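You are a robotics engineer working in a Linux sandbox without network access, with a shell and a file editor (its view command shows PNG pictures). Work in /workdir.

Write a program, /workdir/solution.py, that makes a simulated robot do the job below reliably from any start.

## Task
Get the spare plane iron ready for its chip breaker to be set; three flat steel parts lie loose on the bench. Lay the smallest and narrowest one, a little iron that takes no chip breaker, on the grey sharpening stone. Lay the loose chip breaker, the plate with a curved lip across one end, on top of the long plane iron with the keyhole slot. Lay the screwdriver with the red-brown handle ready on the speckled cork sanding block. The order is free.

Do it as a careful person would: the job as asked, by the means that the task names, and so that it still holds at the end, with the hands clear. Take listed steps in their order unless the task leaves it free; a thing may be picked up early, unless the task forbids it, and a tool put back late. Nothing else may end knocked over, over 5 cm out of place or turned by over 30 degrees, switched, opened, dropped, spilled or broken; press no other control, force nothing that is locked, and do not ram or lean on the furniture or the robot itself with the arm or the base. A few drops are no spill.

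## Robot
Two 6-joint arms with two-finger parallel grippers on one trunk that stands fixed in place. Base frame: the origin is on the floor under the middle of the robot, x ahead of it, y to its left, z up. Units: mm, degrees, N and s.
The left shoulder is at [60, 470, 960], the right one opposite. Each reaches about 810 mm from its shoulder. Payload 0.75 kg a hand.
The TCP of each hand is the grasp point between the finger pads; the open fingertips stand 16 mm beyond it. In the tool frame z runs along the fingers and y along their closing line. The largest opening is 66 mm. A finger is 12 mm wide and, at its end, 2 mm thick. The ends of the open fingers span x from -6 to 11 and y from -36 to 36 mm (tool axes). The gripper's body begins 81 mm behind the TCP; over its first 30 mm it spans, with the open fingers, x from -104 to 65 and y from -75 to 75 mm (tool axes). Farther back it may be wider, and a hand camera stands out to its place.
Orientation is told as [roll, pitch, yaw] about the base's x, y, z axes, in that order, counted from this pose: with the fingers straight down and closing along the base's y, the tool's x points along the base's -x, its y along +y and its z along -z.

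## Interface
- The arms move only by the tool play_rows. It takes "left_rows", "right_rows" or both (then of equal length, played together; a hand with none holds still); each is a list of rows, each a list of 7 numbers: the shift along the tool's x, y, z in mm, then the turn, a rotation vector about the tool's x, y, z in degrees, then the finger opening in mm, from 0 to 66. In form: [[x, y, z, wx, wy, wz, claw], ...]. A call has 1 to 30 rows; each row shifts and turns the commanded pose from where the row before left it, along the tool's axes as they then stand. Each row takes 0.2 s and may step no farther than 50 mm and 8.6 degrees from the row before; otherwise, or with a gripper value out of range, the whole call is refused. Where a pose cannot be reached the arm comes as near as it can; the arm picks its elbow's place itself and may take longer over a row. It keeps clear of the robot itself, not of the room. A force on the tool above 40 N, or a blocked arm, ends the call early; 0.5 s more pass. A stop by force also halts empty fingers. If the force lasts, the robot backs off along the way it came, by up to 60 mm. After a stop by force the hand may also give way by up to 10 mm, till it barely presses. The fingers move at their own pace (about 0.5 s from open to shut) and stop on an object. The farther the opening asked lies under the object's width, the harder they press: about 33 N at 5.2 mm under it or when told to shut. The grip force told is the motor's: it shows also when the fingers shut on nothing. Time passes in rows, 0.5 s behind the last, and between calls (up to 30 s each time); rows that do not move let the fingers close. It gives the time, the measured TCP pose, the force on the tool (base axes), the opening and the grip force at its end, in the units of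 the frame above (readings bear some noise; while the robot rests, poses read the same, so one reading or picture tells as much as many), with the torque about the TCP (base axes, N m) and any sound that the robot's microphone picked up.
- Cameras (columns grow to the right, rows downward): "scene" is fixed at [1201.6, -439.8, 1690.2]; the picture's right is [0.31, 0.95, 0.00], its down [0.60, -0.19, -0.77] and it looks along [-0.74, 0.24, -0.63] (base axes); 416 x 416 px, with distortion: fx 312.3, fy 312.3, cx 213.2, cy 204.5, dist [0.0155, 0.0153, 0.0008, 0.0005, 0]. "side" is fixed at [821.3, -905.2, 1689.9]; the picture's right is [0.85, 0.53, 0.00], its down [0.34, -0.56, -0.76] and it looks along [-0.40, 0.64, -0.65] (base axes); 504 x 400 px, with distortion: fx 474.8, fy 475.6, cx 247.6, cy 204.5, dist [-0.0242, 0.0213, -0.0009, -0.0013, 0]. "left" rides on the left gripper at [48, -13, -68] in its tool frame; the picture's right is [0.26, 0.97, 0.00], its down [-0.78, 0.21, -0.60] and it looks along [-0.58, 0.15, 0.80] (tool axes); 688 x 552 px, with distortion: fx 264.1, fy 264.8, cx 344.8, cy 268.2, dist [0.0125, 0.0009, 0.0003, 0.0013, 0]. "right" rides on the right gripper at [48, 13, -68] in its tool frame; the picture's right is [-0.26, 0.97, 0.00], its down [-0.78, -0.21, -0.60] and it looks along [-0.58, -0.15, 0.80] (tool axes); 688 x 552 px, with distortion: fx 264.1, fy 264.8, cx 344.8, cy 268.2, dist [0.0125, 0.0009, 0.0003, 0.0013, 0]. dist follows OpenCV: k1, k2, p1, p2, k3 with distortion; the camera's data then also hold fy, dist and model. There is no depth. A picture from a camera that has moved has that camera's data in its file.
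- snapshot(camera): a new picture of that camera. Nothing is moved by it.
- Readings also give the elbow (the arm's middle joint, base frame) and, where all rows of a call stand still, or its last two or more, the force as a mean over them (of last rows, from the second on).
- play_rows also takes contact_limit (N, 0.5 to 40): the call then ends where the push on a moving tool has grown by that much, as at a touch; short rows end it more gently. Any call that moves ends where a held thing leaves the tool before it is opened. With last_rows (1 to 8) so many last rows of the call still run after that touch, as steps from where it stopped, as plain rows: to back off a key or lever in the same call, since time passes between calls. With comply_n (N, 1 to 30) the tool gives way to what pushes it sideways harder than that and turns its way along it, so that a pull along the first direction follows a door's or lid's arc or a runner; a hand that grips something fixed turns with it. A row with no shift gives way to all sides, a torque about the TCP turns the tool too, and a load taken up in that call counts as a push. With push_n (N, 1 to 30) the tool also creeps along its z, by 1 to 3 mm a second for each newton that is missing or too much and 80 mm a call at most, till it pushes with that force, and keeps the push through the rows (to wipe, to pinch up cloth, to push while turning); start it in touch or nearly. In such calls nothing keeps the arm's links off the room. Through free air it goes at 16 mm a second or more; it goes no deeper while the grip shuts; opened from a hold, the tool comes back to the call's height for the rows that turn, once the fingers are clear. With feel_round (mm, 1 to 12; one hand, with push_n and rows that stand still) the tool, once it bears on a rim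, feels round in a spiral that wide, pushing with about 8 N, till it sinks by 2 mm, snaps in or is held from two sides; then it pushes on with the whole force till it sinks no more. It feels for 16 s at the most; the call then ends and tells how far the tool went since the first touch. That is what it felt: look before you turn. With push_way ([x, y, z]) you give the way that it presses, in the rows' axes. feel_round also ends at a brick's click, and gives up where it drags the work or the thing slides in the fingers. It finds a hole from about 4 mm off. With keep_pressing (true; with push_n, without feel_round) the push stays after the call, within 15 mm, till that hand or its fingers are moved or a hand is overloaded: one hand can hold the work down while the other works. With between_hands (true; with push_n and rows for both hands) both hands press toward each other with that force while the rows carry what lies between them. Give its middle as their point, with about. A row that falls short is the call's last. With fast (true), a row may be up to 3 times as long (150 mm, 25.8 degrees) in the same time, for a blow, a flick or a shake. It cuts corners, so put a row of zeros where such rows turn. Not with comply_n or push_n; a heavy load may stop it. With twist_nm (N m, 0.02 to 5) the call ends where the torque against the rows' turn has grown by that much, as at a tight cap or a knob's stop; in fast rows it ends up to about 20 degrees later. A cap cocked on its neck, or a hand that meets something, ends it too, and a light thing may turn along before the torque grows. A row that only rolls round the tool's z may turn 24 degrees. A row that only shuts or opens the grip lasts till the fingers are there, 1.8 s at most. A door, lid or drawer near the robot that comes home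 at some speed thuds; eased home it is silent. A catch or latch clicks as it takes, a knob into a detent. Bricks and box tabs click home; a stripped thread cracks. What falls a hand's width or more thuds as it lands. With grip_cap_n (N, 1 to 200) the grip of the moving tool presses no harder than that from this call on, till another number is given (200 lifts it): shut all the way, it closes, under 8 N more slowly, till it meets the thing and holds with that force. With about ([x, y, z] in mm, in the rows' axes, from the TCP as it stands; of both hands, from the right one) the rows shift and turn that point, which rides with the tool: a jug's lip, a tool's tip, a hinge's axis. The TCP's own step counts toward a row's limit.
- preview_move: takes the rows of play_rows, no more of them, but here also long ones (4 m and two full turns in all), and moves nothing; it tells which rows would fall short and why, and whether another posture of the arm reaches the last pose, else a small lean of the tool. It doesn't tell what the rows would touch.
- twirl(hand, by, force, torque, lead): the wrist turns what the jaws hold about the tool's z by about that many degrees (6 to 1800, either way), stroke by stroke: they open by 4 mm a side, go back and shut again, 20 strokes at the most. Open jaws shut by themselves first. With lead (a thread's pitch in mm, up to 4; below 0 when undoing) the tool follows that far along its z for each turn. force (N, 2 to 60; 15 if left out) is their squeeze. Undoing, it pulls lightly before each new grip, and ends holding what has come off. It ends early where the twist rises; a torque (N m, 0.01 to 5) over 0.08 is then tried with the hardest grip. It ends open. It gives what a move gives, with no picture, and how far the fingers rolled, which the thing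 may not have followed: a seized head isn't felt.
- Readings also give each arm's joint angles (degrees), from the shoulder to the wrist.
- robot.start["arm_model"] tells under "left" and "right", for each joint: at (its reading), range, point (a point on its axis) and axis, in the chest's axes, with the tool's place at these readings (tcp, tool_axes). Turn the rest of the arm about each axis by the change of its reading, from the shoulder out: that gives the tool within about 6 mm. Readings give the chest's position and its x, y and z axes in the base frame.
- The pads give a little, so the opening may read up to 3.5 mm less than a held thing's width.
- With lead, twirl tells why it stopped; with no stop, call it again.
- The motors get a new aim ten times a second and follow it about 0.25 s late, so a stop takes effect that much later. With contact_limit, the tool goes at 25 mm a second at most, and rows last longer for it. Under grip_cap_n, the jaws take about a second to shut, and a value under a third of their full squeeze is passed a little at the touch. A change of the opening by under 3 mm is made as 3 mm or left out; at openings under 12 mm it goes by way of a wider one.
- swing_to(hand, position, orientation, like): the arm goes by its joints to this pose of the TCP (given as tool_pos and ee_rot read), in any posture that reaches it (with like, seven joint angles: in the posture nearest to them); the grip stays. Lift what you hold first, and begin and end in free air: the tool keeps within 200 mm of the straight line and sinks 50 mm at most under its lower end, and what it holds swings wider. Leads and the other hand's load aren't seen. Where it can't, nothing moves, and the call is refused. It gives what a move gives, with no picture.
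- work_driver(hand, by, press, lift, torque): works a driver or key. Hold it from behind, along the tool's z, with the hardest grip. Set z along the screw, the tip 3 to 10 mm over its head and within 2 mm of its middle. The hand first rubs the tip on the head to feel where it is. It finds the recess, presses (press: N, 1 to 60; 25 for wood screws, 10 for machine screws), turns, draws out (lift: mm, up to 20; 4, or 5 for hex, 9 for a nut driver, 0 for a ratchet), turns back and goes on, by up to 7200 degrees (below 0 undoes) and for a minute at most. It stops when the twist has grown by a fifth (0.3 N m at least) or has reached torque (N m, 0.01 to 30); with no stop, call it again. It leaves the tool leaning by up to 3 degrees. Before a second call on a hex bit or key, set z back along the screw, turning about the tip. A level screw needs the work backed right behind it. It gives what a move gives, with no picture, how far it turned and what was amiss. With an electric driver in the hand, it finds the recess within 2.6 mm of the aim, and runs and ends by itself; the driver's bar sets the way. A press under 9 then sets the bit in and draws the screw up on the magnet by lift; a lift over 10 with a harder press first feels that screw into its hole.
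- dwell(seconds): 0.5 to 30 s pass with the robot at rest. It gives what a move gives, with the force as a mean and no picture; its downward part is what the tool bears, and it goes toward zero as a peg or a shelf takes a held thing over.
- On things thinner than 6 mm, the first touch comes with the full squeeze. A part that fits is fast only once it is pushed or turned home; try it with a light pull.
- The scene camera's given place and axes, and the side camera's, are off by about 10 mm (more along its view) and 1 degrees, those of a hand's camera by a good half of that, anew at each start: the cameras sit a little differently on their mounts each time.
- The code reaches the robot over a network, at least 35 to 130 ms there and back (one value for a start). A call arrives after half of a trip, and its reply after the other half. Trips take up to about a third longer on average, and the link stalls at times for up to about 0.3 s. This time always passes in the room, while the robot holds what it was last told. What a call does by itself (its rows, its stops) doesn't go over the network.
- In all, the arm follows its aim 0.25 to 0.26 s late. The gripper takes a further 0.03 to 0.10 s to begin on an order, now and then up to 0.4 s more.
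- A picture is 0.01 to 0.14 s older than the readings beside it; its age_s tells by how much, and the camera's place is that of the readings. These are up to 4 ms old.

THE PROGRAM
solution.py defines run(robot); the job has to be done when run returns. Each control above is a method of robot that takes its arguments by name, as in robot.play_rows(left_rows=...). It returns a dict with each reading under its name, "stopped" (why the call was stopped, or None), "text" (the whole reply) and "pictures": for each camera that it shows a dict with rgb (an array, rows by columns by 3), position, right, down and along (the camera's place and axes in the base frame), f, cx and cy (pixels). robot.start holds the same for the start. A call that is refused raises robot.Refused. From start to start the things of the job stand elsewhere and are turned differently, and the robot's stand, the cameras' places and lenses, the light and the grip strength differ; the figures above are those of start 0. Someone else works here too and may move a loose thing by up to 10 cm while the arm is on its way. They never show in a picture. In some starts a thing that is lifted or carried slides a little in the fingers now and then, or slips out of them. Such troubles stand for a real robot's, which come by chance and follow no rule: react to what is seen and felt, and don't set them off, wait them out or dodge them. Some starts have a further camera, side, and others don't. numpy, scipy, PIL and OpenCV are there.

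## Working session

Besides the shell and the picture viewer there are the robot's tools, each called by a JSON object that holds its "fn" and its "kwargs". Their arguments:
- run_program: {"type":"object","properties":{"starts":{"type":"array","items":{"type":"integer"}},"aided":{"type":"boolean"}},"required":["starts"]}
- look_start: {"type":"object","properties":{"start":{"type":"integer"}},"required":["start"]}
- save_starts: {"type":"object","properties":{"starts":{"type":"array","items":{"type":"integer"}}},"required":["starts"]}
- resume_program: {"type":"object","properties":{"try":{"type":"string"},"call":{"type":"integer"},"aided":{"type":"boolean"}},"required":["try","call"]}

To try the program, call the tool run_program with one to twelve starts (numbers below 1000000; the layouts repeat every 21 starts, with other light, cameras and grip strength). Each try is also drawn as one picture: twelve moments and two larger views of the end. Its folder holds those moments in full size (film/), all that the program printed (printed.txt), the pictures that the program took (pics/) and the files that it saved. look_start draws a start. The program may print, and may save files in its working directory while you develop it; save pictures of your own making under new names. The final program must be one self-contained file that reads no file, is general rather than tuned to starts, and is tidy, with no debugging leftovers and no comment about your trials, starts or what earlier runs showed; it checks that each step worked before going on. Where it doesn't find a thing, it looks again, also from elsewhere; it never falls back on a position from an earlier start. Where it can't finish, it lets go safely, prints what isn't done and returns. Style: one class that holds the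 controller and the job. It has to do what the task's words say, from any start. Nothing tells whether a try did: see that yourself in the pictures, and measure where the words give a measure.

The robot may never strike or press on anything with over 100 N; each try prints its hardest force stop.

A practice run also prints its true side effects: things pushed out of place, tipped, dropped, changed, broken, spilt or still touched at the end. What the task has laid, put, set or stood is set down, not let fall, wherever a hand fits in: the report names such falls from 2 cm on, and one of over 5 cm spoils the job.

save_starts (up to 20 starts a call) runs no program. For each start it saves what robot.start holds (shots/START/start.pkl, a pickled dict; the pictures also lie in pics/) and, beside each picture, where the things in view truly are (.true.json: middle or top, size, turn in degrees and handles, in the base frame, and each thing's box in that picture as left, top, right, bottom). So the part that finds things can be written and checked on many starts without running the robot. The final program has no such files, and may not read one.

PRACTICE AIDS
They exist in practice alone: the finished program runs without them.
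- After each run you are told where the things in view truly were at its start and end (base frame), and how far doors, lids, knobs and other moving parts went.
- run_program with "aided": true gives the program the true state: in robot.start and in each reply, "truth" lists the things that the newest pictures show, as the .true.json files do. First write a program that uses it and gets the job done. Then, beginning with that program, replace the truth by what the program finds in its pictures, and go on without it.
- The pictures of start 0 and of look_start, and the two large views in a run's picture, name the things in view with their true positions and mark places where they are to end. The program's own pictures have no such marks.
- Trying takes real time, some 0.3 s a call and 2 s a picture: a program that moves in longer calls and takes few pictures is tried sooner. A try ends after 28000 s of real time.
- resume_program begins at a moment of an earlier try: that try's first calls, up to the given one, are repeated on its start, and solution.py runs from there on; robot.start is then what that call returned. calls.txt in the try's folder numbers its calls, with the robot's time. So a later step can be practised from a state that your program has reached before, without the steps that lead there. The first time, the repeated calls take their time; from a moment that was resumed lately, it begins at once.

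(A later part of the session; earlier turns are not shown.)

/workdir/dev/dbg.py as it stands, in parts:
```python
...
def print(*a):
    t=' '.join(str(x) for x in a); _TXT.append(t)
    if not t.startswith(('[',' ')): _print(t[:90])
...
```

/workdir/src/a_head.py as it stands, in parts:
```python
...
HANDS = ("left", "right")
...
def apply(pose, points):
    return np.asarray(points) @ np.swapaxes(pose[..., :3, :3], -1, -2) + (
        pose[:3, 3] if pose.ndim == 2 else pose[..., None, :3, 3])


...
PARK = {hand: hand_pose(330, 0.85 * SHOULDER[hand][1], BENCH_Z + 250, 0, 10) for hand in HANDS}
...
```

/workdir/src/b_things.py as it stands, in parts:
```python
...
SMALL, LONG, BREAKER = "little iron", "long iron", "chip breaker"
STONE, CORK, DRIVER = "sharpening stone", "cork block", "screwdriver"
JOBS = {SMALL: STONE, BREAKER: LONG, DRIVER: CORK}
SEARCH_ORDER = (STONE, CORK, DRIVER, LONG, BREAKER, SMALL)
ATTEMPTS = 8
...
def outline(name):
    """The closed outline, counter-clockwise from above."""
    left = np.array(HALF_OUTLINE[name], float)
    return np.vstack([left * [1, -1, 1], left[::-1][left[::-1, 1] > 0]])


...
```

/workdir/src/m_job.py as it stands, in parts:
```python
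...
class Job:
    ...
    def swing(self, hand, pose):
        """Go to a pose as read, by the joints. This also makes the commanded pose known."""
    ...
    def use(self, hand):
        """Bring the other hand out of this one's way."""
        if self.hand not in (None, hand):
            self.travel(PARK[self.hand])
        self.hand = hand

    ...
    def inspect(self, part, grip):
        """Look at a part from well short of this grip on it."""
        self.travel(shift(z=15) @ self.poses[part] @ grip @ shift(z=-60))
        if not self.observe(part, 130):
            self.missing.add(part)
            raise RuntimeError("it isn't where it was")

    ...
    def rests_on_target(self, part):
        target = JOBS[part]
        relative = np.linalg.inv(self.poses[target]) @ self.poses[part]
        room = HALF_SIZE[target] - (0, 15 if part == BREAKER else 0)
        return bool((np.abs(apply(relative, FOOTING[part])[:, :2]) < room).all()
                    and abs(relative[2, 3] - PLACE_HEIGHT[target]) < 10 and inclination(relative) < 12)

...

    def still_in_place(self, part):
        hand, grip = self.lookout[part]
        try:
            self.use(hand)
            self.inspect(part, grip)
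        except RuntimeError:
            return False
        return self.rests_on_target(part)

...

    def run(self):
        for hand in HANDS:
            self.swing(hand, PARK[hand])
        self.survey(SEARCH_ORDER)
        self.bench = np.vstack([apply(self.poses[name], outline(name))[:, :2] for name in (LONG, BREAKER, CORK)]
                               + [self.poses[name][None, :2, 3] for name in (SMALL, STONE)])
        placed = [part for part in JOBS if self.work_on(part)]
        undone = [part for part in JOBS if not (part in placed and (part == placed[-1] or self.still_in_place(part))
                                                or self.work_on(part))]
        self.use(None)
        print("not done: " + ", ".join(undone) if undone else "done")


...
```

```bash
cd /workdir; cat src/e_find.py dev/dbg.py dev/lg.sh dev/sv.py dev/build.sh dev/lib.py; ls runs | tail -20
```

```text
def inner_points(name):
    """Points well inside the thing's top, beside any holes."""
    if name == DRIVER:
        return np.array([(x, y, 12 + 0.07 * x) for x in range(14, 64, 4) for y in (-6, 0, 6)], float)
    length, width, _ = np.abs(outline(name)).max(0)
    x, y = np.array(list(itertools.product(np.linspace(-0.7, 0.6, 16) * length, (-0.62 * width, 0.62 * width)))).T
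    return np.c_[x, y, np.interp(x, *np.array(HALF_OUTLINE[name])[:, ::2].T)]


def has_its_colour(view, name, pose):
    """Whether the surface at this pose stands out from the wood around it as the thing's does."""
    points, directions = along_sides(outline(name), 5.0)
    inside, around = (project(view, apply(pose, p))
                      for p in (inner_points(name), points + 9 * np.cross(directions, [0, 0, 1])))
    inside, around = (p[sample(view["free"], p, 0) > 0] for p in (inside, around))
    if min(len(inside), len(around)) < 6:
        return False
    brightness, warmth, redness = (np.median(sample(c, inside)) - np.median(sample(c, around)) for c in view["channels"])
    grain = np.median(np.hypot(*(sample(view["channels"][0], inside + e) - sample(view["channels"][0], inside - e)
                                 for e in 0.5 * np.eye(2))))
    if name == DRIVER:
        return redness > 0.18
    if name == CORK:
        return brightness > 0.08 and redness > 0.02 and grain > 0.01
    if name == STONE:
        return warmth < -0.15 and grain > 0.01
    return (warmth < -0.03 or brightness > 0.3) and grain < 0.03


def refine(view, name, pose, slack, tilt=2.0, check_colour=True):
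    """Fit a thing that lies within about slack of this pose. Gives its pose and how well it fits, from 0 to 1."""
    camera = (np.linalg.inv(pose) @ view["camera"])[:3, 3]
    points, directions = edges_seen(name, camera)
    if (sample(view["free"], project(view, apply(pose, points)), 0) > 0).mean() < 0.25:
        return pose, 0.0
    widest = np.clip(slack * view["f"] / np.linalg.norm(camera), 4, 30)
    reaches = np.r_[widest, np.geomspace(widest, 2, 5)]
    sigma = [1.5 * slack, 1.5 * slack, slack, tilt / 3 if name == DRIVER else tilt, tilt, 0.7 * slack]
    fitted, in_sight, fits = fit_edges(view, name, (points, directions), pose, sigma, reaches)
    crosswise = np.abs(directions @ [0, camera[2], -camera[1]]) > 0.3 * np.linalg.norm(camera[1:])
    if in_sight.mean() < 0.35 or (in_sight & crosswise).sum() < 7 or (in_sight & ~crosswise).sum() < 14:
        return pose, 0.0
    change = step_between(pose, fitted)
    if np.linalg.norm(change[3:5]) > 4 * tilt or abs(change[2]) > 3 * slack:
        return pose, 0.0
    if check_colour and not has_its_colour(view, name, fitted):
        return pose, 0.0
    shares = [fits[group].sum() / (in_sight & group).sum() for group in (crosswise, ~crosswise)]
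    return fitted, min(np.mean(shares), 0.75 + 0.35 * in_sight.mean())


def likeness(name, channels, seen):
    """How much each pixel of a bench map looks like the thing rather than like the wood."""
    light = seen & (channels[0] > np.percentile(channels[0][seen], 80) - 0.7)
    brightness, warmth, redness = (c - np.median(c[light]) for c in channels)
    if name == DRIVER:
        value = (redness - 0.1) / 0.2
    elif name == CORK:
        value = np.minimum(redness / 0.06, brightness / 0.25)
    else:
        value = (0.8 * np.maximum(brightness - 0.1, 0) - warmth / 0.22) * (brightness > -0.7)
    return np.where(seen, np.clip(value, -0.2, 1), 0.2).astype(np.float32)


def candidates(view, name, centre, span, count):
    """The likeliest poses of a thing on the bench within span of centre, by its colour and outline."""
    cell = 2.5
    corners = outline(name)[outline(name)[:, 0] > -12] if name == DRIVER else outline(name)
    radius = int(np.linalg.norm(corners[:, :2], axis=1).max() * 1.12 / cell) + 6
    xs, ys = (c + cell * np.arange(-(s // cell) - radius, s // cell + radius + 1) for c, s in zip(centre, span))
    x, y = np.meshgrid(xs, ys)
    plane = np.stack([x, y, np.full_like(x, BENCH_Z + corners[:, 2].mean())], -1)
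    pixels = project(view, plane)
    rays = view["camera"][:3, 3] - plane
    seen = (sample(view["free"], pixels, 0) > 0) & (rays[..., 2] > 0.3 * np.linalg.norm(rays, axis=-1))
    if seen.sum() < 300:
        return []
    like = likeness(name, [sample(cv2.GaussianBlur(c, (0, 0), 1), pixels) for c in view["channels"]], seen)
    best, best_yaw = -np.inf, 0
    for yaw, scale in itertools.product(range(0, 360 if name == DRIVER else 180, 6), (0.9, 1.0, 1.1)):
        body = np.zeros((2 * radius + 1,) * 2, np.uint8)
        polygon = apply(turn("z", yaw), corners)[:, :2] * scale / cell + radius
        cv2.fillPoly(body, [np.rint(8 * polygon).astype(np.int32)], 1, shift=3)
        rim = cv2.dilate(body, cv2.getStructuringElement(cv2.MORPH_ELLIPSE, (9, 9))) - body
        score = cv2.matchTemplate(like, (body / body.sum() - rim / rim.sum()).astype(np.float32), cv2.TM_CCORR)
        best, best_yaw = np.maximum(best, score), np.where(score > best, yaw, best_yaw)
    poses = []
    while len(poses) < count and best.max() > 0.2:
        row, column = np.unravel_index(best.argmax(), best.shape)
        poses.append(shift(xs[column + radius], ys[row + radius], BENCH_Z) @ turn("z", best_yaw[row, column]))
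        best[max(row - 7, 0):row + 8, max(column - 7, 0):column + 8] = 0
    return poses


def best_fit(view, name, guesses, tilt):
    """Refine one guess after another, each a pose and its slack, until one surely fits."""
    best = (None, 0.0)
    for pose, slack in guesses:
        fit = refine(view, name, pose, slack, tilt if inclination(pose) < 1 else 8.0, lies_on_bench(pose))
        best = max(best, fit, key=lambda fit: fit[1])
        if best[1] > SURE_FIT:
            break
    return best


def detect(view, name, poses, centre, span, tilt):
    """Search the bench for a thing. Gives its pose and how well it fits."""
    variants = ([shift(x) for x in (0, -12, 12)] if name == DRIVER else
                turn("z", [0, 180]) if name in (SMALL, LONG, BREAKER) else [np.eye(4)])
    guesses = ((resting(name, pose @ variant, poses), slack) for pose in candidates(view, name, centre, span, 8)
               for slack in (7, 14) for variant in variants)
    return best_fit(view, name, guesses, tilt)


def locate(view, name, poses, span, tilt):
    """Find a thing at or near the pose it had, else within span of it. Gives its pose or None."""
    expected = poses[name]
    guesses = [(expected, 5), (expected, 10), (expected, 18)] + [(expected @ shift(x), 8) for x in (-12, 12, -24, 24)]
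    best = best_fit(view, name, guesses, tilt)
    if best[1] < SURE_FIT and span:
        found = detect(view, name, poses, expected[:2, 3], (span, span), tilt)
        if found[1] > max(GOOD_FIT, best[1] + 0.1):
            best = found
    return best[0] if best[1] > FAIR_FIT else None


def locate_fallen(view, name, poses, tilt):
    """Find a part that fell near its known pose and may lean on other things. Gives its pose or None."""
    steps = sorted(itertools.product(range(-36, 37, 18), range(-48, 49, 12), (0, -18, 18)), key=np.linalg.norm)
    guesses = ((resting(name, poses[name] @ shift(x, y) @ turn("z", yaw), poses), 9) for x, y, yaw in steps)
    best = detect(view, name, poses, poses[name][:2, 3], (130, 130), tilt)
    if best[1] < SURE_FIT:
        best = max(best, best_fit(view, name, guesses, tilt + 3), key=lambda fit: fit[1])
    return best[0] if best[1] > GOOD_FIT else None


def share_in_sight(view, name, pose):
    return (sample(view["free"], project(view, apply(pose, BULK[name])), 0) > 0).mean()


# ---- dev logging
import pickle, time as _time
np.set_printoptions(precision=1,suppress=True,linewidth=200)
_NAMES=dict(zip(['block plane iron','spare iron','spare chip breaker','diamond sharpening stone','sanding block','chip breaker screwdriver'],[SMALL,LONG,BREAKER,STONE,CORK,DRIVER]))
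import sys; _MOV=[]; _LOG=[]; _TXT=[]; _print=print
def print(*a):
    t=' '.join(str(x) for x in a); _TXT.append(t)
    if not t.startswith(('[',' ')): _print(t[:90])
_refine0=refine
def refine(view,name,*a,**k):
    r=_refine0(view,name,*a,**k); q=view.setdefault('q',{}); q[name]=max(q.get(name,0),float(r[1])); return r
_plan0=plan
def plan(part,*a):
    r=_plan0(part,*a); print('  plan',part,'%.1f'%r[0],r[1],r[2],None if r[3] is None else np.r_[r[3][:2,3],heading(r[3])]); return r
class _Robot:
    def __init__(s,r): s.r=r; s.start=r.start; s.Refused=r.Refused; s.n=0; s.last=None
    def __getattr__(s,k):
        def f(**kw):
            s.n+=1; o=getattr(s.r,k)(**kw); s.last=o
            if o.get('stopped') or 'out of reach' in o['text']: print('  STOP',o['stopped'],'|',o['text'][:0].replace('\n',' '))
            return o
        return f
class Dbg(Job):
    def P(s,*a): print('[%3d %5.1f]'%(s.robot.n,s.reading['time']),*a)
    def st(s):
        T=s.tool(); return '%s tip %s dir %.0f F %s w %.1f'%(s.hand[0],apply(T,TIP),heading(T@FINGERS_DOWN),np.array(s.reading[s.hand+'_ft_force']),s.opening())
    def look(s):
        v=Job.look(s); o=s.robot.last
        s.rec=dict(n=s.robot.n,hand=s.hand,view={k:x for k,x in v.items() if k not in('channels','free')},w=s.opening(),before=dict(s.poses),held=s.held,truth=o.get('truth'),found={},tag=s.tag,tilt=s.tilt_doubt()); _LOG.append(s.rec); return v
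    def note(s,found):
        s.rec['found']=dict(found); s.rec['q']=dict(s.view.get('q',{})); old=dict(s.poses); Job.note(s,found)
        s.P('see',s.st(),'tw',s.offsets[s.hand],'mt %.2f'%s.mount[s.hand][1])
        for n,q in s.view.get('q',{}).items():
            if n in found: print('        %s q%.2f at %s d %s lean %s'%(n[:9],q,np.r_[s.poses[n][:3,3],heading(s.poses[n])],step_between(old[n],s.poses[n])[[0,1,2,5]] if n in old else '',step_between(levelled(found[n]),found[n])[3:5]))
            elif q>0.3: print('        (%s q%.2f)'%(n[:9],q))
    def refit_held(s):
        a=s.held[1]; Job.refit_held(s); s.rec['held2']=s.held; s.P('held q%.2f'%s.view.get('q',{}).pop(s.held[0],0),step_between(a,s.held[1]),'tip in part',apply(np.linalg.inv(s.held[1]),TIP),s.st())
    def settle(s,goal,*a):
        n=s.robot.n; e0=apply(s.tool(),TIP)-apply(goal,TIP); Job.settle(s,goal,*a); s.P('settle',e0,'->',apply(s.tool(),TIP)-apply(goal,TIP),step_between(goal,s.tool())[3:],s.robot.n-n)
    def play(s,cmds,*a):
        m=dict(n=s.robot.n,hand=s.hand,q0=s.joints(),c0=inverse(s.hand,s.command[s.hand]),cmds=np.array(cmds),held=s.held and s.held[0],tag=s.tag,fn=sys._getframe(1).f_code.co_name,fn2=sys._getframe(2).f_code.co_name,goal=getattr(s,'goal',None),stop=True); _MOV.append(m)
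        try: Job.play(s,cmds,*a); m['stop']=False
        finally: m.update(q=s.joints(),F=np.array(s.reading[s.hand+'_ft_force']))
    def joints_for(s,t): s.goal=Job.joints_for(s,t); return s.goal
    def set_fingers(s,w): Job.set_fingers(s,w); s.P('fingers %.1f'%w,s.st())
    def finger_room(s,*a): r=Job.finger_room(s,*a); print('  room',r); return r
def _tagged(k):
    def f(s,*a):
        s.tag=k+' '+' '.join(x for x in a if isinstance(x,str)); s.P('==',s.tag); return getattr(Job,k)(s,*a)
    setattr(Dbg,k,f)
for _k in('survey','inspect','grasp','aim','set_down','recover'): _tagged(_k)
_wo=way_out
def way_out(*a):
    r=_wo(*a); print('  way_out',r[:2,3]); return r
def run(robot):
    J=Dbg(_Robot(robot)); J.tag=''
    try: J.run()
    finally:
        J.P('END cpu %.0f'%_time.process_time()); pickle.dump(dict(views=_LOG,moves=_MOV),open('log.pkl','wb')); open('dbg.txt','w').write('\n'.join(_TXT)+'\n')
#!/bin/bash
# lg.sh run_start pattern nlines
f=$(ls -d /workdir/runs/$1*/ | head -1)dbg.txt
awk -v p="$2" '$0~p{f=1} f' $f | grep -v "^        (" | sed 's/ tw \[[^]]*\] mt [0-9.]*//; s/ lean \[[^]]*\]//; s/  */ /g' | head -${3:-50} | cut -c1-${4:-170}
# sv.py run_start n1 n2 ... : show logged views with expected (blue), found (green), held (yellow)
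from lib import *
def getview(r):
    v=dict(r['view']); v.pop('q',None); v['channels']=colour_channels(v['rgb']); v['free']=np.zeros(v['rgb'].shape[:2],np.uint8); v['free'][4:-4,4:-4]=1
    for h in finger_hulls(r['w']): hide(v,apply(v['tool'],h),3)
    return v
def draw(im,v,n,P,c):
    for p in project(v,apply(P,edges_seen(n,(np.linalg.inv(P)@v['camera'])[:3,3])[0])):
        if abs(p).max()<2000: cv2.circle(im,(int(p[0]*4),int(p[1]*4)),4,c,-1,cv2.LINE_AA,2)
_C={}
def loglist(run):
    if run not in _C: _C[run]=pickle.load(open(glob.glob('/workdir/runs/%s/log.pkl'%run)[0],'rb'))
    L=_C[run]; return L['views'] if isinstance(L,dict) else L
if __name__=='__main__':
    ims=[]
    for a in sys.argv[1:]:
        if '_' in a: run=a; continue
        r=[r for r in loglist(run) if r['n']==int(a)][0]; v=getview(r); im=v['rgb'][:,:,::-1].copy()
        for n,P in r['before'].items():
            if n not in r['found'] and not(r['held'] and r['held'][0]==n): draw(im,v,n,P,(255,80,0))
        for n,P in r['found'].items(): draw(im,v,n,P,(0,255,0))
        if r.get('held2'): draw(im,v,r['held2'][0],v['tool']@r['held2'][1],(0,255,255))
        im=im[:380].copy(); cv2.putText(im,f"{run} {a} {r['tag']}",(5,370),0,0.6,(0,255,255),2); ims.append(im)
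    cv2.imwrite('/workdir/tmp/m1.png',mont(ims,min(3,len(ims)),(620,342)))
#!/bin/bash
cd /workdir; cat src/[a-z]_*.py > solution.py
[ "$1" = final ] || cat dev/dbg.py >> solution.py
python -c "import ast;ast.parse(open('solution.py').read())" && python -c "import sys; sys.dont_write_bytecode=True; import solution"; wc -l solution.py
import sys,glob,time; sys.path.insert(0,'/workdir/dev')
from geo import load,N,snaps,local
import pickle
for f in sorted(glob.glob('/workdir/src/[a-e]_*.py')): exec(compile(open(f).read(),f,'exec'))
np.set_printoptions(precision=2,suppress=True,linewidth=200)
NAMES=dict(zip(N,[SMALL,LONG,BREAKER,STONE,CORK,DRIVER]))
def truth_poses(T):
    if isinstance(T,list): T={t['name']:t for t in T}
    return {NAMES[n]:shift(*t['centre'][:2],880.)@turn('z',t['yaw']+(0 if n=='sanding block' else 90)) for n,t in T.items() if n in NAMES}
from mont import mont
def tool_of(r,h):
    p=shift(*r[h+'_tool_pos']); p[:3,:3]=Rotation.from_euler('xyz',r[h+'_ee_rot'],degrees=True).as_matrix(); return p@FINGERS_DOWN
def views_of(f):
    L=pickle.load(open(f,'rb')); st=L['start']; given={};true={};out=[]
    for v in L['views']:
        h=v['hand']
        if h not in given:
            given[h]=np.linalg.inv(tool_of(st,h))@camera_pose(st['pictures'][h]); C=[calibrate_mount(u['pic'],given[h],u['w']) for u in L['views'] if u['hand']==h and u['w']>40][:6]
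            true[h],q=max(C,key=lambda c:c[1]); v['cal']=(step_between(given[h],true[h]),[(round(float(c[1]),2),round(float(np.linalg.norm(apply(true[h]@np.linalg.inv(c[0]),TIP)-TIP)),1)) for c in C])
        tool=camera_pose(v['pic'])@np.linalg.inv(given[h]); w=make_view(v['pic'],tool@true[h]); w.update({k:x for k,x in v.items() if k!='tool'},tool=tool)
        for hull in finger_hulls(v['w']): hide(w,apply(tool,hull),3)
        out.append(w)
    return out
def overlay(v,items,mask=True):
    im=v['rgb'][:,:,::-1].copy()
    if mask: im[cv2.morphologyEx(v['free'],cv2.MORPH_GRADIENT,np.ones((2,2)))>0]=(255,0,255)
    for name,pose,ok in items:
        P=edges_seen(name,(np.linalg.inv(pose)@v['camera'])[:3,3])[0]
        for i,p in enumerate(project(v,apply(pose,P))):
            if abs(p).max()<2000: cv2.circle(im,(int(p[0]*4),int(p[1]*4)),4,(0,255,0) if ok is None or ok[i] else (0,0,255),-1,cv2.LINE_AA,2)
    return im
003_start1
004_start1
005_start1
006_start5
007_start0
007_start12
007_start15
007_start2
007_start8
007_start9
008_start2
009_start0
009_start12
009_start8
009_start9
010_start0
010_start12
010_start17
010_start8
```

```bash
cd /workdir; python - <<'E'
import re
s=open('src/m_job.py').read()
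old=s[s.index("    def run(self):"):s.index("def run(robot)")]
new='''    def attempt(self, step, *arguments):
        """Take a step. Gives what it gives, or None where it failed."""
        try:
            return step(*arguments)
        except (RuntimeError, self.robot.Refused) as trouble:
            print(f"{step.__name__} failed: {trouble}")
            return None

    def work_on(self, part):
        for _ in range(ATTEMPTS):
            in_place = None if self.held else self.attempt(self.transfer, part)
            if in_place:
                return True
            if in_place is None:
                self.attempt(self.recover)
        return False

    def run(self):
        for hand in HANDS:
            self.swing(hand, PARK[hand])
        self.attempt(self.survey, SEARCH_ORDER)
        self.bench = np.vstack([apply(pose, outline(name) * (name in (LONG, BREAKER, CORK)))[:, :2]
                                for name, pose in self.poses.items()] or [np.zeros((0, 2))])
        placed = [part for part in JOBS if self.work_on(part)]
        undone = [part for part in JOBS
                  if not (part in placed and (part == placed[-1] or self.attempt(self.still_in_place, part))
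                          or self.work_on(part))]
        if self.held:
            self.attempt(self.let_go)
        self.attempt(self.use, None)
        print("not done: " + ", ".join(undone) if undone else "done")


'''
s=s.replace(old,new)
old=s[s.index("    def still_in_place"):s.index("    def attempt")]
new='''    def still_in_place(self, part):
        hand, grip = self.lookout[part]
        self.use(hand)
        self.inspect(part, grip)
        return self.rests_on_target(part)

'''
s=s.replace(old,new)
open('src/m_job.py','w').write(s)
E
dev/build.sh
```

```text
1246 solution.py
```

{"fn": "run_program", "kwargs": {"starts": [3,4,6,7,10,11,13,14], "aided": true}}

```text
start 3: the program ran to its end; ended at 569 s after 436 calls; force stops 0; side effects: none; picture: runs/011_start3/film.png
truly, at the start (base frame, mm): block plane iron middle [473.0, -13.0, 881.0], turned 161.0 degrees; diamond sharpening stone middle [598.0, -221.0, 893.0], turned -89.0 degrees; spare chip breaker middle [440.0, 123.0, 888.0], turned 0.0 degrees; spare iron middle [504.0, -82.0, 881.0], turned -63.0 degrees; chip breaker screwdriver middle [421.0, 274.0, 890.0], turned -56.0 degrees; sanding block middle [601.0, 100.0, 895.0], turned -144.0 degrees; smoothing plane lever cap middle [505.0, -535.0, 939.0], turned -8.0 degrees; smoothing plane chip breaker middle [505.0, -533.0, 932.0], turned -8.0 degrees; poplar batten middle [549.0, -636.0, 884.0], turned -7.0 degrees; smoothing plane iron middle [508.0, -509.0, 950.0], turned -8.0 degrees; smoothing plane cam lever middle [512.0, -488.0, 988.0], turned to -0.0 degrees (shut 0.0, open 95.0); smoothing plane middle [507.0, -516.0, 942.0], turned -8.0 degrees; smoothing plane depth wheel middle [510.0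, -496.0, 914.0], turned to 60.0 degrees (shut -120.0, open 240.0); smoothing plane lateral lever middle [515.0, -465.0, 985.0], turned to 0.0 degrees (shut -24.0, open 24.0); jack plane lever cap middle [605.0, -511.0, 939.0], turned -9.0 degrees; jack plane chip breaker middle [606.0, -508.0, 933.0], turned -9.0 degrees
truly, at the end (base frame, mm): block plane iron middle [600.0, -218.0, 907.0], turned 91.0 degrees; diamond sharpening stone middle [598.0, -221.0, 893.0], turned -89.0 degrees; spare chip breaker middle [565.0, -94.0, 889.0], turned -75.0 degrees; spare iron middle [506.0, -84.0, 881.0], turned -65.0 degrees; chip breaker screwdriver middle [622.0, 95.0, 920.0], turned 95.0 degrees; sanding block middle [604.0, 105.0, 895.0], turned -144.0 degrees; smoothing plane lateral lever middle [515.0, -465.0, 985.0], turned to 0.0 degrees (shut -24.0, open 24.0); smoothing plane cam lever middle [512.0, -488.0, 988.0], turned to -0.0 degrees (shut 0.0, open 95.0); smoothing plane iron middle [508.0, -509.0, 950.0], turned -8.0 degrees; smoothing plane lever cap middle [505.0, -535.0, 939.0], turned -8.0 degrees; smoothing plane middle [507.0, -516.0, 942.0], turned -8.0 degrees; smoothing plane depth wheel middle [510.0, -496.0, 914.0], turned to 60.0 degrees (shut -120.0, open 240.0); smoothing plane chip breaker middle [505.0, -533.0, 932.0], turned -8.0 degrees; jack plane lateral lever middle [616.0, -442.0, 986.0], turned to 0.0 degrees (shut -24.0, open 24.0); jack plane cam lever middle [613.0, -465.0, 988.0], turned to -0.0 degrees (shut 0.0, open 95.0); beeswax block middle [560.0, 400.0, 891.0], turned 70.0 degrees
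truly, parts that move: smoothing plane cam lever turns from 0 (shut) to 95 (open) degrees: -0 at the start, -0 to -0 on the way, -0 at the end; smoothing plane depth wheel turns from -120 (shut) to 240 (open) degrees: 60 at the start, 60 to 60 on the way, 60 at the end; smoothing plane lateral lever turns from -24 (shut) to 24 (open) degrees: 0 at the start, 0 to 0 on the way, 0 at the end; jack plane cam lever turns from 0 (shut) to 95 (open) degrees: -0 at the start, -0 to -0 on the way, -0 at the end; jack plane lateral lever turns from -24 (shut) to 24 (open) degrees: 0 at the start, 0 to 0 on the way, 0 at the end; spare chip breaker screw turns from 0 (shut) to 180 (open) degrees: 179.9 at the start, 176.1 to 179.9 on the way, 177.4 at the end; jack plane depth wheel turns from -120 (shut) to 240 (open) degrees: 60 at the start, 60 to 60 on the way, 60 at the end; short jack plane depth wheel turns from -120 (shut) to 240 (open) degrees: 60 at the start, 60 to 60 on the way, 60 at the end
transfer failed: it isn't in the fingers
f failed: stopped in row 1 (right hand): the held thing left the tool
transfer failed: it isn't where it was
transfer failed: stopped in row 14 (right hand): the held thing left the tool
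transfer failed: stopped in row 6 (right hand): the held thing left the tool
transfer failed: it has moved
transfer failed: it has moved
transfer failed: it has moved
transfer failed: it has moved
transfer failed: it has moved
transfer failed: it has moved
transfer failed: it has moved
transfer failed: it has moved
transfer failed: it has moved
transfer failed: it has moved
transfer failed: it has moved
transfer failed: it has moved
transfer failed: it has moved
transfer failed: it has moved
transfer failed: it has moved
transfer failed: the long iron isn't where it was
transfer failed: the long iron isn't where it was
transfer failed: stopped in row 5 (right hand): the held thing left the tool
not done: chip breaker

start 4: the program ran to its end; ended at 190 s after 125 calls; force stops 0; side effects: none; picture: runs/011_start4/film.png
truly, at the start (base frame, mm): block plane iron middle [490.0, -2.0, 881.0], turned -53.0 degrees; diamond sharpening stone middle [540.0, -220.0, 893.0], turned 90.0 degrees; spare chip breaker middle [440.0, 123.0, 888.0], turned 0.0 degrees; spare iron middle [504.0, -82.0, 881.0], turned -63.0 degrees; chip breaker screwdriver middle [422.0, 312.0, 890.0], turned 51.0 degrees; sanding block middle [550.0, 138.0, 895.0], turned -176.0 degrees; spare chip breaker screw middle [440.0, 142.0, 883.0], turned to 179.9 degrees (shut 0.0, open 180.0); beeswax block middle [560.0, 400.0, 891.0], turned 70.0 degrees
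truly, at the end (base frame, mm): block plane iron middle [539.0, -213.0, 907.0], turned -91.0 degrees; diamond sharpening stone middle [540.0, -220.0, 893.0], turned 90.0 degrees; spare chip breaker middle [495.0, -88.0, 891.0], turned -62.0 degrees; spare iron middle [504.0, -82.0, 881.0], turned -63.0 degrees; chip breaker screwdriver middle [570.0, 145.0, 920.0], turned 94.0 degrees; sanding block middle [550.0, 138.0, 895.0], turned -176.0 degrees; smoothing plane cam lever middle [512.0, -488.0, 988.0], turned to -0.0 degrees (shut 0.0, open 95.0); smoothing plane iron middle [508.0, -509.0, 950.0], turned -8.0 degrees; smoothing plane lever cap middle [505.0, -535.0, 939.0], turned -8.0 degrees; smoothing plane middle [507.0, -516.0, 942.0], turned -8.0 degrees; smoothing plane depth wheel middle [510.0, -496.0, 914.0], turned to 60.0 degrees (shut -120.0, open 240.0); smoothing plane chip breaker middle [505.0, -533.0, 932.0], turned -8.0 degrees; jack plane cam lever middle [613.0, -465.0, 988.0], turned to -0.0 degrees (shut 0.0, open 95.0); beeswax block middle [560.0, 400.0, 891.0], turned 70.0 degrees; jack plane iron middle [609.0, -485.0, 950.0], turned -9.0 degrees; jack plane lever cap middle [605.0, -511.0, 939.0], turned -9.0 degrees
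truly, parts that move: spare chip breaker screw turns from 0 (shut) to 180 (open) degrees: 179.9 at the start, 179.9 to 180 on the way, 180 at the end; smoothing plane cam lever turns from 0 (shut) to 95 (open) degrees: -0 at the start, -0 to -0 on the way, -0 at the end; jack plane lateral lever turns from -24 (shut) to 24 (open) degrees: 0 at the start, 0 to 0 on the way, 0 at the end; jack plane cam lever turns from 0 (shut) to 95 (open) degrees: -0 at the start, -0 to -0 on the way, -0 at the end; smoothing plane lateral lever turns from -24 (shut) to 24 (open) degrees: 0 at the start, 0 to 0 on the way, 0 at the end; smoothing plane depth wheel turns from -120 (shut) to 240 (open) degrees: 60 at the start, 60 to 60 on the way, 60 at the end; jack plane depth wheel turns from -120 (shut) to 240 (open) degrees: 60 at the start, 60 to 60 on the way, 60 at the end; short jack plane cam lever turns from 0 (shut) to 95 (open) degrees: -0 at the start, -0 to -0 on the way, -0 at the end
done

start 6: the program ran to its end; ended at 169 s after 118 calls; force stops 0; side effects: none; picture: runs/011_start6/film.png
truly, at the start (base frame, mm): block plane iron middle [481.0, -13.0, 881.0], turned -105.0 degrees; diamond sharpening stone middle [522.0, -223.0, 893.0], turned 84.0 degrees; spare chip breaker middle [440.0, 123.0, 888.0], turned 0.0 degrees; spare iron middle [504.0, -82.0, 881.0], turned -63.0 degrees; chip breaker screwdriver middle [392.0, 306.0, 890.0], turned 108.0 degrees; sanding block middle [553.0, 158.0, 895.0], turned -61.0 degrees; spare chip breaker screw middle [440.0, 142.0, 883.0], turned to 179.9 degrees (shut 0.0, open 180.0); beeswax block middle [560.0, 400.0, 891.0], turned 70.0 degrees; smoothing plane lateral lever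 middle [515.0, -465.0, 985.0], turned to 0.0 degrees (shut -24.0, open 24.0)
truly, at the end (base frame, mm): block plane iron middle [520.0, -224.0, 907.0], turned -97.0 degrees; diamond sharpening stone middle [522.0, -223.0, 893.0], turned 84.0 degrees; spare chip breaker middle [498.0, -86.0, 891.0], turned -63.0 degrees; spare iron middle [504.0, -82.0, 881.0], turned -63.0 degrees; chip breaker screwdriver middle [569.0, 140.0, 920.0], turned 39.0 degrees; sanding block middle [553.0, 158.0, 895.0], turned -61.0 degrees; smoothing plane lateral lever middle [515.0, -465.0, 985.0], turned to 0.0 degrees (shut -24.0, open 24.0); smoothing plane cam lever middle [512.0, -488.0, 988.0], turned to -0.0 degrees (shut 0.0, open 95.0); smoothing plane iron middle [508.0, -509.0, 950.0], turned -8.0 degrees; smoothing plane lever cap middle [505.0, -535.0, 939.0], turned -8.0 degrees; smoothing plane middle [507.0, -516.0, 942.0], turned -8.0 degrees; smoothing plane depth wheel middle [510.0, -496.0, 914.0], turned to 60.0 degrees (shut -120.0, open 240.0); smoothing plane chip breaker middle [505.0, -533.0, 932.0], turned -8.0 degrees; jack plane cam lever middle [613.0, -465.0, 988.0], turned to -0.0 degrees (shut 0.0, open 95.0); beeswax block middle [560.0, 400.0, 891.0], turned 70.0 degrees; jack plane iron middle [609.0, -485.0, 950.0], turned -9.0 degrees
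truly, parts that move: spare chip breaker screw turns from 0 (shut) to 180 (open) degrees: 179.9 at the start, 179.2 to 180 on the way, 179.2 at the end; smoothing plane lateral lever turns from -24 (shut) to 24 (open) degrees: 0 at the start, 0 to 0 on the way, 0 at the end; smoothing plane cam lever turns from 0 (shut) to 95 (open) degrees: -0 at the start, -0 to -0 on the way, -0 at the end; jack plane cam lever turns from 0 (shut) to 95 (open) degrees: -0 at the start, -0 to -0 on the way, -0 at the end; jack plane lateral lever turns from -24 (shut) to 24 (open) degrees: 0 at the start, 0 to 0 on the way, 0 at the end; smoothing plane depth wheel turns from -120 (shut) to 240 (open) degrees: 60 at the start, 60 to 60 on the way, 60 at the end; short jack plane depth wheel turns from -120 (shut) to 240 (open) degrees: 60 at the start, 60 to 60 on the way, 60 at the end; short jack plane cam lever turns from 0 (shut) to 95 (open) degrees: -0 at the start, -0 to -0 on the way, -0 at the end
done

start 7: the program ran to its end; ended at 125 s after 81 calls; force stops 0; side effects: none; picture: runs/011_start7/film.png
truly, at the start (base frame, mm): block plane iron middle [545.0, -34.0, 881.0], turned -48.0 degrees; diamond sharpening stone middle [540.0, -270.0, 893.0], turned 90.0 degrees; spare chip breaker middle [440.0, 73.0, 888.0], turned 0.0 degrees; spare iron middle [504.0, -132.0, 881.0], turned -63.0 degrees; chip breaker screwdriver middle [457.0, 343.0, 890.0], turned 150.0 degrees; sanding block middle [558.0, 107.0, 895.0], turned -55.0 degrees; spare chip breaker screw middle [440.0, 92.0, 883.0], turned to 179.9 degrees (shut 0.0, open 180.0); smoothing plane lever cap middle [505.0, -585.0, 939.0], turned -8.0 degrees; smoothing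 plane chip breaker middle [505.0, -583.0, 932.0], turned -8.0 degrees; smoothing plane iron middle [508.0, -559.0, 950.0], turned -8.0 degrees; smoothing plane cam lever middle [512.0, -538.0, 988.0], turned to -0.0 degrees (shut 0.0, open 95.0); poplar batten middle [549.0, -686.0, 884.0], turned -7.0 degrees; smoothing plane middle [507.0, -566.0, 942.0], turned -8.0 degrees; smoothing plane lateral lever middle [515.0, -515.0, 985.0], turned to 0.0 degrees (shut -24.0, open 24.0); smoothing plane depth wheel middle [510.0, -546.0, 914.0], turned to 60.0 degrees (shut -120.0, open 240.0); jack plane lever cap middle [605.0, -561.0, 939.0], turned -9.0 degrees
truly, at the end (base frame, mm): block plane iron middle [538.0, -272.0, 907.0], turned -90.0 degrees; diamond sharpening stone middle [540.0, -270.0, 893.0], turned 90.0 degrees; spare chip breaker middle [494.0, -136.0, 890.0], turned -64.0 degrees; spare iron middle [504.0, -132.0, 881.0], turned -63.0 degrees; chip breaker screwdriver middle [575.0, 88.0, 920.0], turned 45.0 degrees; sanding block middle [558.0, 107.0, 895.0], turned -54.0 degrees; smoothing plane lateral lever middle [515.0, -515.0, 985.0], turned to 0.0 degrees (shut -24.0, open 24.0); smoothing plane cam lever middle [512.0, -538.0, 988.0], turned to -0.0 degrees (shut 0.0, open 95.0); smoothing plane iron middle [508.0, -559.0, 950.0], turned -8.0 degrees; smoothing plane depth wheel middle [510.0, -546.0, 914.0], turned to 60.0 degrees (shut -120.0, open 240.0); smoothing plane middle [507.0, -566.0, 942.0], turned -8.0 degrees; smoothing plane lever cap middle [505.0, -585.0, 939.0], turned -8.0 degrees; smoothing plane chip breaker middle [505.0, -583.0, 932.0], turned -8.0 degrees; jack plane lateral lever middle [616.0, -492.0, 986.0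], turned to 0.0 degrees (shut -24.0, open 24.0); jack plane cam lever middle [613.0, -515.0, 988.0], turned to -0.0 degrees (shut 0.0, open 95.0); beeswax block middle [560.0, 350.0, 891.0], turned 70.0 degrees
truly, parts that move: spare chip breaker screw turns from 0 (shut) to 180 (open) degrees: 179.9 at the start, 178.5 to 179.9 on the way, 178.5 at the end; smoothing plane cam lever turns from 0 (shut) to 95 (open) degrees: -0 at the start, -0 to -0 on the way, -0 at the end; smoothing plane lateral lever turns from -24 (shut) to 24 (open) degrees: 0 at the start, 0 to 0 on the way, 0 at the end; smoothing plane depth wheel turns from -120 (shut) to 240 (open) degrees: 60 at the start, 60 to 60 on the way, 60 at the end; jack plane lateral lever turns from -24 (shut) to 24 (open) degrees: 0 at the start, 0 to 0 on the way, 0 at the end; jack plane cam lever turns from 0 (shut) to 95 (open) degrees: -0 at the start, -0 to -0 on the way, -0 at the end; short jack plane depth wheel turns from -120 (shut) to 240 (open) degrees: 60 at the start, 60 to 60 on the way, 60 at the end; short jack plane cam lever turns from 0 (shut) to 95 (open) degrees: -0 at the start, -0 to -0 on the way, -0 at the end
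done

start 10: the program ran to its end; ended at 276 s after 186 calls; force stops 0; side effects: none; picture: runs/011_start10/film.png
truly, at the start (base frame, mm): block plane iron middle [499.0, -67.0, 881.0], turned -89.0 degrees; diamond sharpening stone middle [509.0, -256.0, 893.0], turned 85.0 degrees; spare chip breaker middle [440.0, 73.0, 888.0], turned 0.0 degrees; spare iron middle [504.0, -132.0, 881.0], turned -63.0 degrees; chip breaker screwdriver middle [361.0, 248.0, 890.0], turned 12.0 degrees; sanding block middle [554.0, 27.0, 895.0], turned -21.0 degrees; spare chip breaker screw middle [440.0, 92.0, 883.0], turned to 179.9 degrees (shut 0.0, open 180.0); smoothing plane lateral lever middle [515.0, -515.0, 985.0], turned to 0.0 degrees (shut -24.0, open 24.0); smoothing plane cam lever middle [512.0, -538.0, 988.0], turned to -0.0 degrees (shut 0.0, open 95.0); jack plane lateral lever middle [616.0, -492.0, 986.0], turned to 0.0 degrees (shut -24.0, open 24.0); smoothing plane depth wheel middle [510.0, -546.0, 914.0], turned to 60.0 degrees (shut -120.0, open 240.0); smoothing plane iron middle [508.0, -559.0, 950.0], turned -8.0 degrees; smoothing plane middle [507.0, -566.0, 942.0], turned -8.0 degrees; jack plane cam lever middle [613.0, -515.0, 988.0], turned to -0.0 degrees (shut 0.0, open 95.0); smoothing plane lever cap middle [505.0, -585.0, 939.0], turned -8.0 degrees; beeswax block middle [560.0, 350.0, 891.0], turned 70.0 degrees
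truly, at the end (base frame, mm): block plane iron middle [506.0, -253.0, 907.0], turned -96.0 degrees; diamond sharpening stone middle [509.0, -256.0, 893.0], turned 84.0 degrees; spare chip breaker middle [494.0, -134.0, 891.0], turned -63.0 degrees; spare iron middle [504.0, -132.0, 881.0], turned -63.0 degrees; chip breaker screwdriver middle [574.0, 19.0, 920.0], turned 58.0 degrees; sanding block middle [554.0, 27.0, 895.0], turned -21.0 degrees; smoothing plane lateral lever middle [515.0, -515.0, 985.0], turned to 0.0 degrees (shut -24.0, open 24.0); smoothing plane cam lever middle [512.0, -538.0, 988.0], turned to -0.0 degrees (shut 0.0, open 95.0); smoothing plane iron middle [508.0, -559.0, 950.0], turned -8.0 degrees; smoothing plane depth wheel middle [510.0, -546.0, 914.0], turned to 60.0 degrees (shut -120.0, open 240.0); smoothing plane middle [507.0, -566.0, 942.0], turned -8.0 degrees; smoothing plane lever cap middle [505.0, -585.0, 939.0], turned -8.0 degrees; jack plane lateral lever middle [616.0, -492.0, 986.0], turned to 0.0 degrees (shut -24.0, open 24.0); smoothing plane chip breaker middle [505.0, -583.0, 932.0], turned -8.0 degrees; jack plane cam lever middle [613.0, -515.0, 988.0], turned to -0.0 degrees (shut 0.0, open 95.0); beeswax block middle [560.0, 350.0, 891.0], turned 70.0 degrees
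truly, parts that move: spare chip breaker screw turns from 0 (shut) to 180 (open) degrees: 179.9 at the start, 177.2 to 179.9 on the way, 178 at the end; smoothing plane lateral lever turns from -24 (shut) to 24 (open) degrees: 0 at the start, 0 to 0 on the way, 0 at the end; smoothing plane cam lever turns from 0 (shut) to 95 (open) degrees: -0 at the start, -0 to -0 on the way, -0 at the end; jack plane lateral lever turns from -24 (shut) to 24 (open) degrees: 0 at the start, 0 to 0 on the way, 0 at the end; smoothing plane depth wheel turns from -120 (shut) to 240 (open) degrees: 60 at the start, 60 to 60 on the way, 60 at the end; jack plane cam lever turns from 0 (shut) to 95 (open) degrees: -0 at the start, -0 to -0 on the way, -0 at the end; short jack plane cam lever turns from 0 (shut) to 95 (open) degrees: -0 at the start, -0 to -0 on the way, -0 at the end; short jack plane depth wheel turns from -120 (shut) to 240 (open) degrees: 60 at the start, 60 to 60 on the way, 60 at the end
transfer failed: stopped in row 6 (left hand): the held thing left the tool
transfer failed: stopped in row 5 (right hand): the held thing left the tool
transfer failed: stopped in row 6 (left hand): the held thing left the tool
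done

start 11: the program ran to its end; ended at 273 s after 189 calls; force stops 0; side effects: none; picture: runs/011_start11/film.png
truly, at the start (base frame, mm): block plane iron middle [498.0, 40.0, 881.0], turned -135.0 degrees; diamond sharpening stone middle [590.0, -170.0, 893.0], turned 90.0 degrees; spare chip breaker middle [490.0, 173.0, 888.0], turned 0.0 degrees; spare iron middle [554.0, -32.0, 881.0], turned -63.0 degrees; chip breaker screwdriver middle [508.0, 289.0, 890.0], turned 85.0 degrees; sanding block middle [650.0, 177.0, 895.0], turned -121.0 degrees
truly, at the end (base frame, mm): block plane iron middle [588.0, -168.0, 907.0], turned 90.0 degrees; diamond sharpening stone middle [590.0, -170.0, 893.0], turned 90.0 degrees; spare chip breaker middle [549.0, -35.0, 890.0], turned -64.0 degrees; spare iron middle [554.0, -32.0, 881.0], turned -63.0 degrees; chip breaker screwdriver middle [677.0, 193.0, 920.0], turned 109.0 degrees; sanding block middle [650.0, 177.0, 895.0], turned -121.0 degrees; smoothing plane cam lever middle [562.0, -438.0, 988.0], turned to -0.0 degrees (shut 0.0, open 95.0); smoothing plane lateral lever middle [565.0, -415.0, 985.0], turned to 0.0 degrees (shut -24.0, open 24.0); smoothing plane iron middle [558.0, -459.0, 950.0], turned -8.0 degrees; smoothing plane lever cap middle [555.0, -485.0, 939.0], turned -8.0 degrees; smoothing plane chip breaker middle [555.0, -483.0, 932.0], turned -8.0 degrees; smoothing plane middle [557.0, -466.0, 942.0], turned -8.0 degrees; smoothing plane depth wheel middle [560.0, -446.0, 914.0], turned to 60.0 degrees (shut -120.0, open 240.0); jack plane cam lever middle [663.0, -415.0, 988.0], turned to -0.0 degrees (shut 0.0, open 95.0); jack plane iron middle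 [659.0, -435.0, 950.0], turned -9.0 degrees; beeswax block middle [610.0, 450.0, 891.0], turned 70.0 degrees
truly, parts that move: smoothing plane cam lever turns from 0 (shut) to 95 (open) degrees: -0 at the start, -0 to -0 on the way, -0 at the end; smoothing plane lateral lever turns from -24 (shut) to 24 (open) degrees: 0 at the start, 0 to 0 on the way, 0 at the end; smoothing plane depth wheel turns from -120 (shut) to 240 (open) degrees: 60 at the start, 60 to 60 on the way, 60 at the end; jack plane depth wheel turns from -120 (shut) to 240 (open) degrees: 60 at the start, 60 to 60 on the way, 60 at the end; spare chip breaker screw turns from 0 (shut) to 180 (open) degrees: 179.9 at the start, 178.6 to 180 on the way, 178.6 at the end; jack plane lateral lever turns from -24 (shut) to 24 (open) degrees: 0 at the start, 0 to 0 on the way, 0 at the end; jack plane cam lever turns from 0 (shut) to 95 (open) degrees: -0 at the start, -0 to -0 on the way, -0 at the end; short jack plane cam lever turns from 0 (shut) to 95 (open) degrees: -0 at the start, -0 to -0 on the way, -0 at the end
transfer failed: it has moved
done

start 13: the program ran to its end; ended at 120 s after 81 calls; force stops 0; side effects: none; picture: runs/011_start13/film.png
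truly, at the start (base frame, mm): block plane iron middle [440.0, -59.0, 881.0], turned 66.0 degrees; diamond sharpening stone middle [540.0, -270.0, 893.0], turned 90.0 degrees; spare chip breaker middle [440.0, 73.0, 888.0], turned 0.0 degrees; spare iron middle [504.0, -132.0, 881.0], turned -63.0 degrees; chip breaker screwdriver middle [560.0, 218.0, 890.0], turned 50.0 degrees; sanding block middle [535.0, 63.0, 895.0], turned 108.0 degrees; spare chip breaker screw middle [440.0, 92.0, 883.0], turned to 179.9 degrees (shut 0.0, open 180.0); beeswax block middle [560.0, 350.0, 891.0], turned 70.0 degrees
truly, at the end (base frame, mm): block plane iron middle [540.0, -265.0, 907.0], turned 90.0 degrees; diamond sharpening stone middle [540.0, -270.0, 893.0], turned 90.0 degrees; spare chip breaker middle [499.0, -135.0, 890.0], turned -64.0 degrees; spare iron middle [504.0, -132.0, 881.0], turned -63.0 degrees; chip breaker screwdriver middle [548.0, 41.0, 920.0], turned 28.0 degrees; sanding block middle [536.0, 63.0, 895.0], turned 108.0 degrees; smoothing plane lateral lever middle [515.0, -515.0, 985.0], turned to 0.0 degrees (shut -24.0, open 24.0); smoothing plane cam lever middle [512.0, -538.0, 988.0], turned to -0.0 degrees (shut 0.0, open 95.0); smoothing plane iron middle [508.0, -559.0, 950.0], turned -8.0 degrees; smoothing plane depth wheel middle [510.0, -546.0, 914.0], turned to 60.0 degrees (shut -120.0, open 240.0); smoothing plane middle [507.0, -566.0, 942.0], turned -8.0 degrees; smoothing plane lever cap middle [505.0, -585.0, 939.0], turned -8.0 degrees; smoothing plane chip breaker middle [505.0, -583.0, 932.0], turned -8.0 degrees; jack plane cam lever middle [613.0, -515.0, 988.0], turned to -0.0 degrees (shut 0.0, open 95.0); beeswax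 block middle [560.0, 350.0, 891.0], turned 70.0 degrees; jack plane iron middle [609.0, -535.0, 950.0], turned -9.0 degrees
truly, parts that move: spare chip breaker screw turns from 0 (shut) to 180 (open) degrees: 179.9 at the start, 179.7 to 179.9 on the way, 179.7 at the end; smoothing plane lateral lever turns from -24 (shut) to 24 (open) degrees: 0 at the start, 0 to 0 on the way, 0 at the end; smoothing plane cam lever turns from 0 (shut) to 95 (open) degrees: -0 at the start, -0 to -0 on the way, -0 at the end; smoothing plane depth wheel turns from -120 (shut) to 240 (open) degrees: 60 at the start, 60 to 60 on the way, 60 at the end; jack plane cam lever turns from 0 (shut) to 95 (open) degrees: -0 at the start, -0 to -0 on the way, -0 at the end; jack plane lateral lever turns from -24 (shut) to 24 (open) degrees: 0 at the start, 0 to 0 on the way, 0 at the end; short jack plane depth wheel turns from -120 (shut) to 240 (open) degrees: 60 at the start, 60 to 60 on the way, 60 at the end; jack plane depth wheel turns from -120 (shut) to 240 (open) degrees: 60 at the start, 60 to 60 on the way, 60 at the end
done

start 14: the program ran to its end; ended at 202 s after 126 calls; force stops 0; side effects: none; picture: runs/011_start14/film.png
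truly, at the start (base frame, mm): block plane iron middle [487.0, -3.0, 881.0], turned -49.0 degrees; diamond sharpening stone middle [553.0, -232.0, 893.0], turned -91.0 degrees; spare chip breaker middle [440.0, 123.0, 888.0], turned 0.0 degrees; spare iron middle [504.0, -82.0, 881.0], turned -63.0 degrees; chip breaker screwdriver middle [418.0, 284.0, 890.0], turned -45.0 degrees; sanding block middle [609.0, 126.0, 895.0], turned 1.0 degrees; spare chip breaker screw middle [440.0, 142.0, 883.0], turned to 179.9 degrees (shut 0.0, open 180.0); beeswax block middle [560.0, 400.0, 891.0], turned 70.0 degrees
truly, at the end (base frame, mm): block plane iron middle [537.0, -217.0, 907.0], turned -90.0 degrees; diamond sharpening stone middle [553.0, -232.0, 893.0], turned -91.0 degrees; spare chip breaker middle [497.0, -85.0, 890.0], turned -63.0 degrees; spare iron middle [504.0, -82.0, 881.0], turned -63.0 degrees; chip breaker screwdriver middle [622.0, 120.0, 920.0], turned 80.0 degrees; sanding block middle [609.0, 126.0, 895.0], turned 2.0 degrees; smoothing plane lateral lever middle [515.0, -465.0, 985.0], turned to 0.0 degrees (shut -24.0, open 24.0); smoothing plane cam lever middle [512.0, -488.0, 988.0], turned to -0.0 degrees (shut 0.0, open 95.0); smoothing plane iron middle [508.0, -509.0, 950.0], turned -8.0 degrees; smoothing plane lever cap middle [505.0, -535.0, 939.0], turned -8.0 degrees; smoothing plane middle [507.0, -516.0, 942.0], turned -8.0 degrees; smoothing plane depth wheel middle [510.0, -496.0, 914.0], turned to 60.0 degrees (shut -120.0, open 240.0); smoothing plane chip breaker middle [505.0, -533.0, 932.0], turned -8.0 degrees; jack plane cam lever middle [613.0, -465.0, 988.0], turned to -0.0 degrees (shut 0.0, open 95.0); beeswax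 block middle [560.0, 400.0, 891.0], turned 70.0 degrees; jack plane iron middle [609.0, -485.0, 950.0], turned -9.0 degrees
truly, parts that move: spare chip breaker screw turns from 0 (shut) to 180 (open) degrees: 179.9 at the start, 179.7 to 180 on the way, 179.7 at the end; smoothing plane lateral lever turns from -24 (shut) to 24 (open) degrees: 0 at the start, 0 to 0 on the way, 0 at the end; smoothing plane cam lever turns from 0 (shut) to 95 (open) degrees: -0 at the start, -0 to -0 on the way, -0 at the end; smoothing plane depth wheel turns from -120 (shut) to 240 (open) degrees: 60 at the start, 60 to 60 on the way, 60 at the end; jack plane cam lever turns from 0 (shut) to 95 (open) degrees: -0 at the start, -0 to -0 on the way, -0 at the end; jack plane depth wheel turns from -120 (shut) to 240 (open) degrees: 60 at the start, 60 to 60 on the way, 60 at the end; jack plane lateral lever turns from -24 (shut) to 24 (open) degrees: 0 at the start, 0 to 0 on the way, 0 at the end; short jack plane depth wheel turns from -120 (shut) to 240 (open) degrees: 60 at the start, 60 to 60 on the way, 60 at the end
done
```

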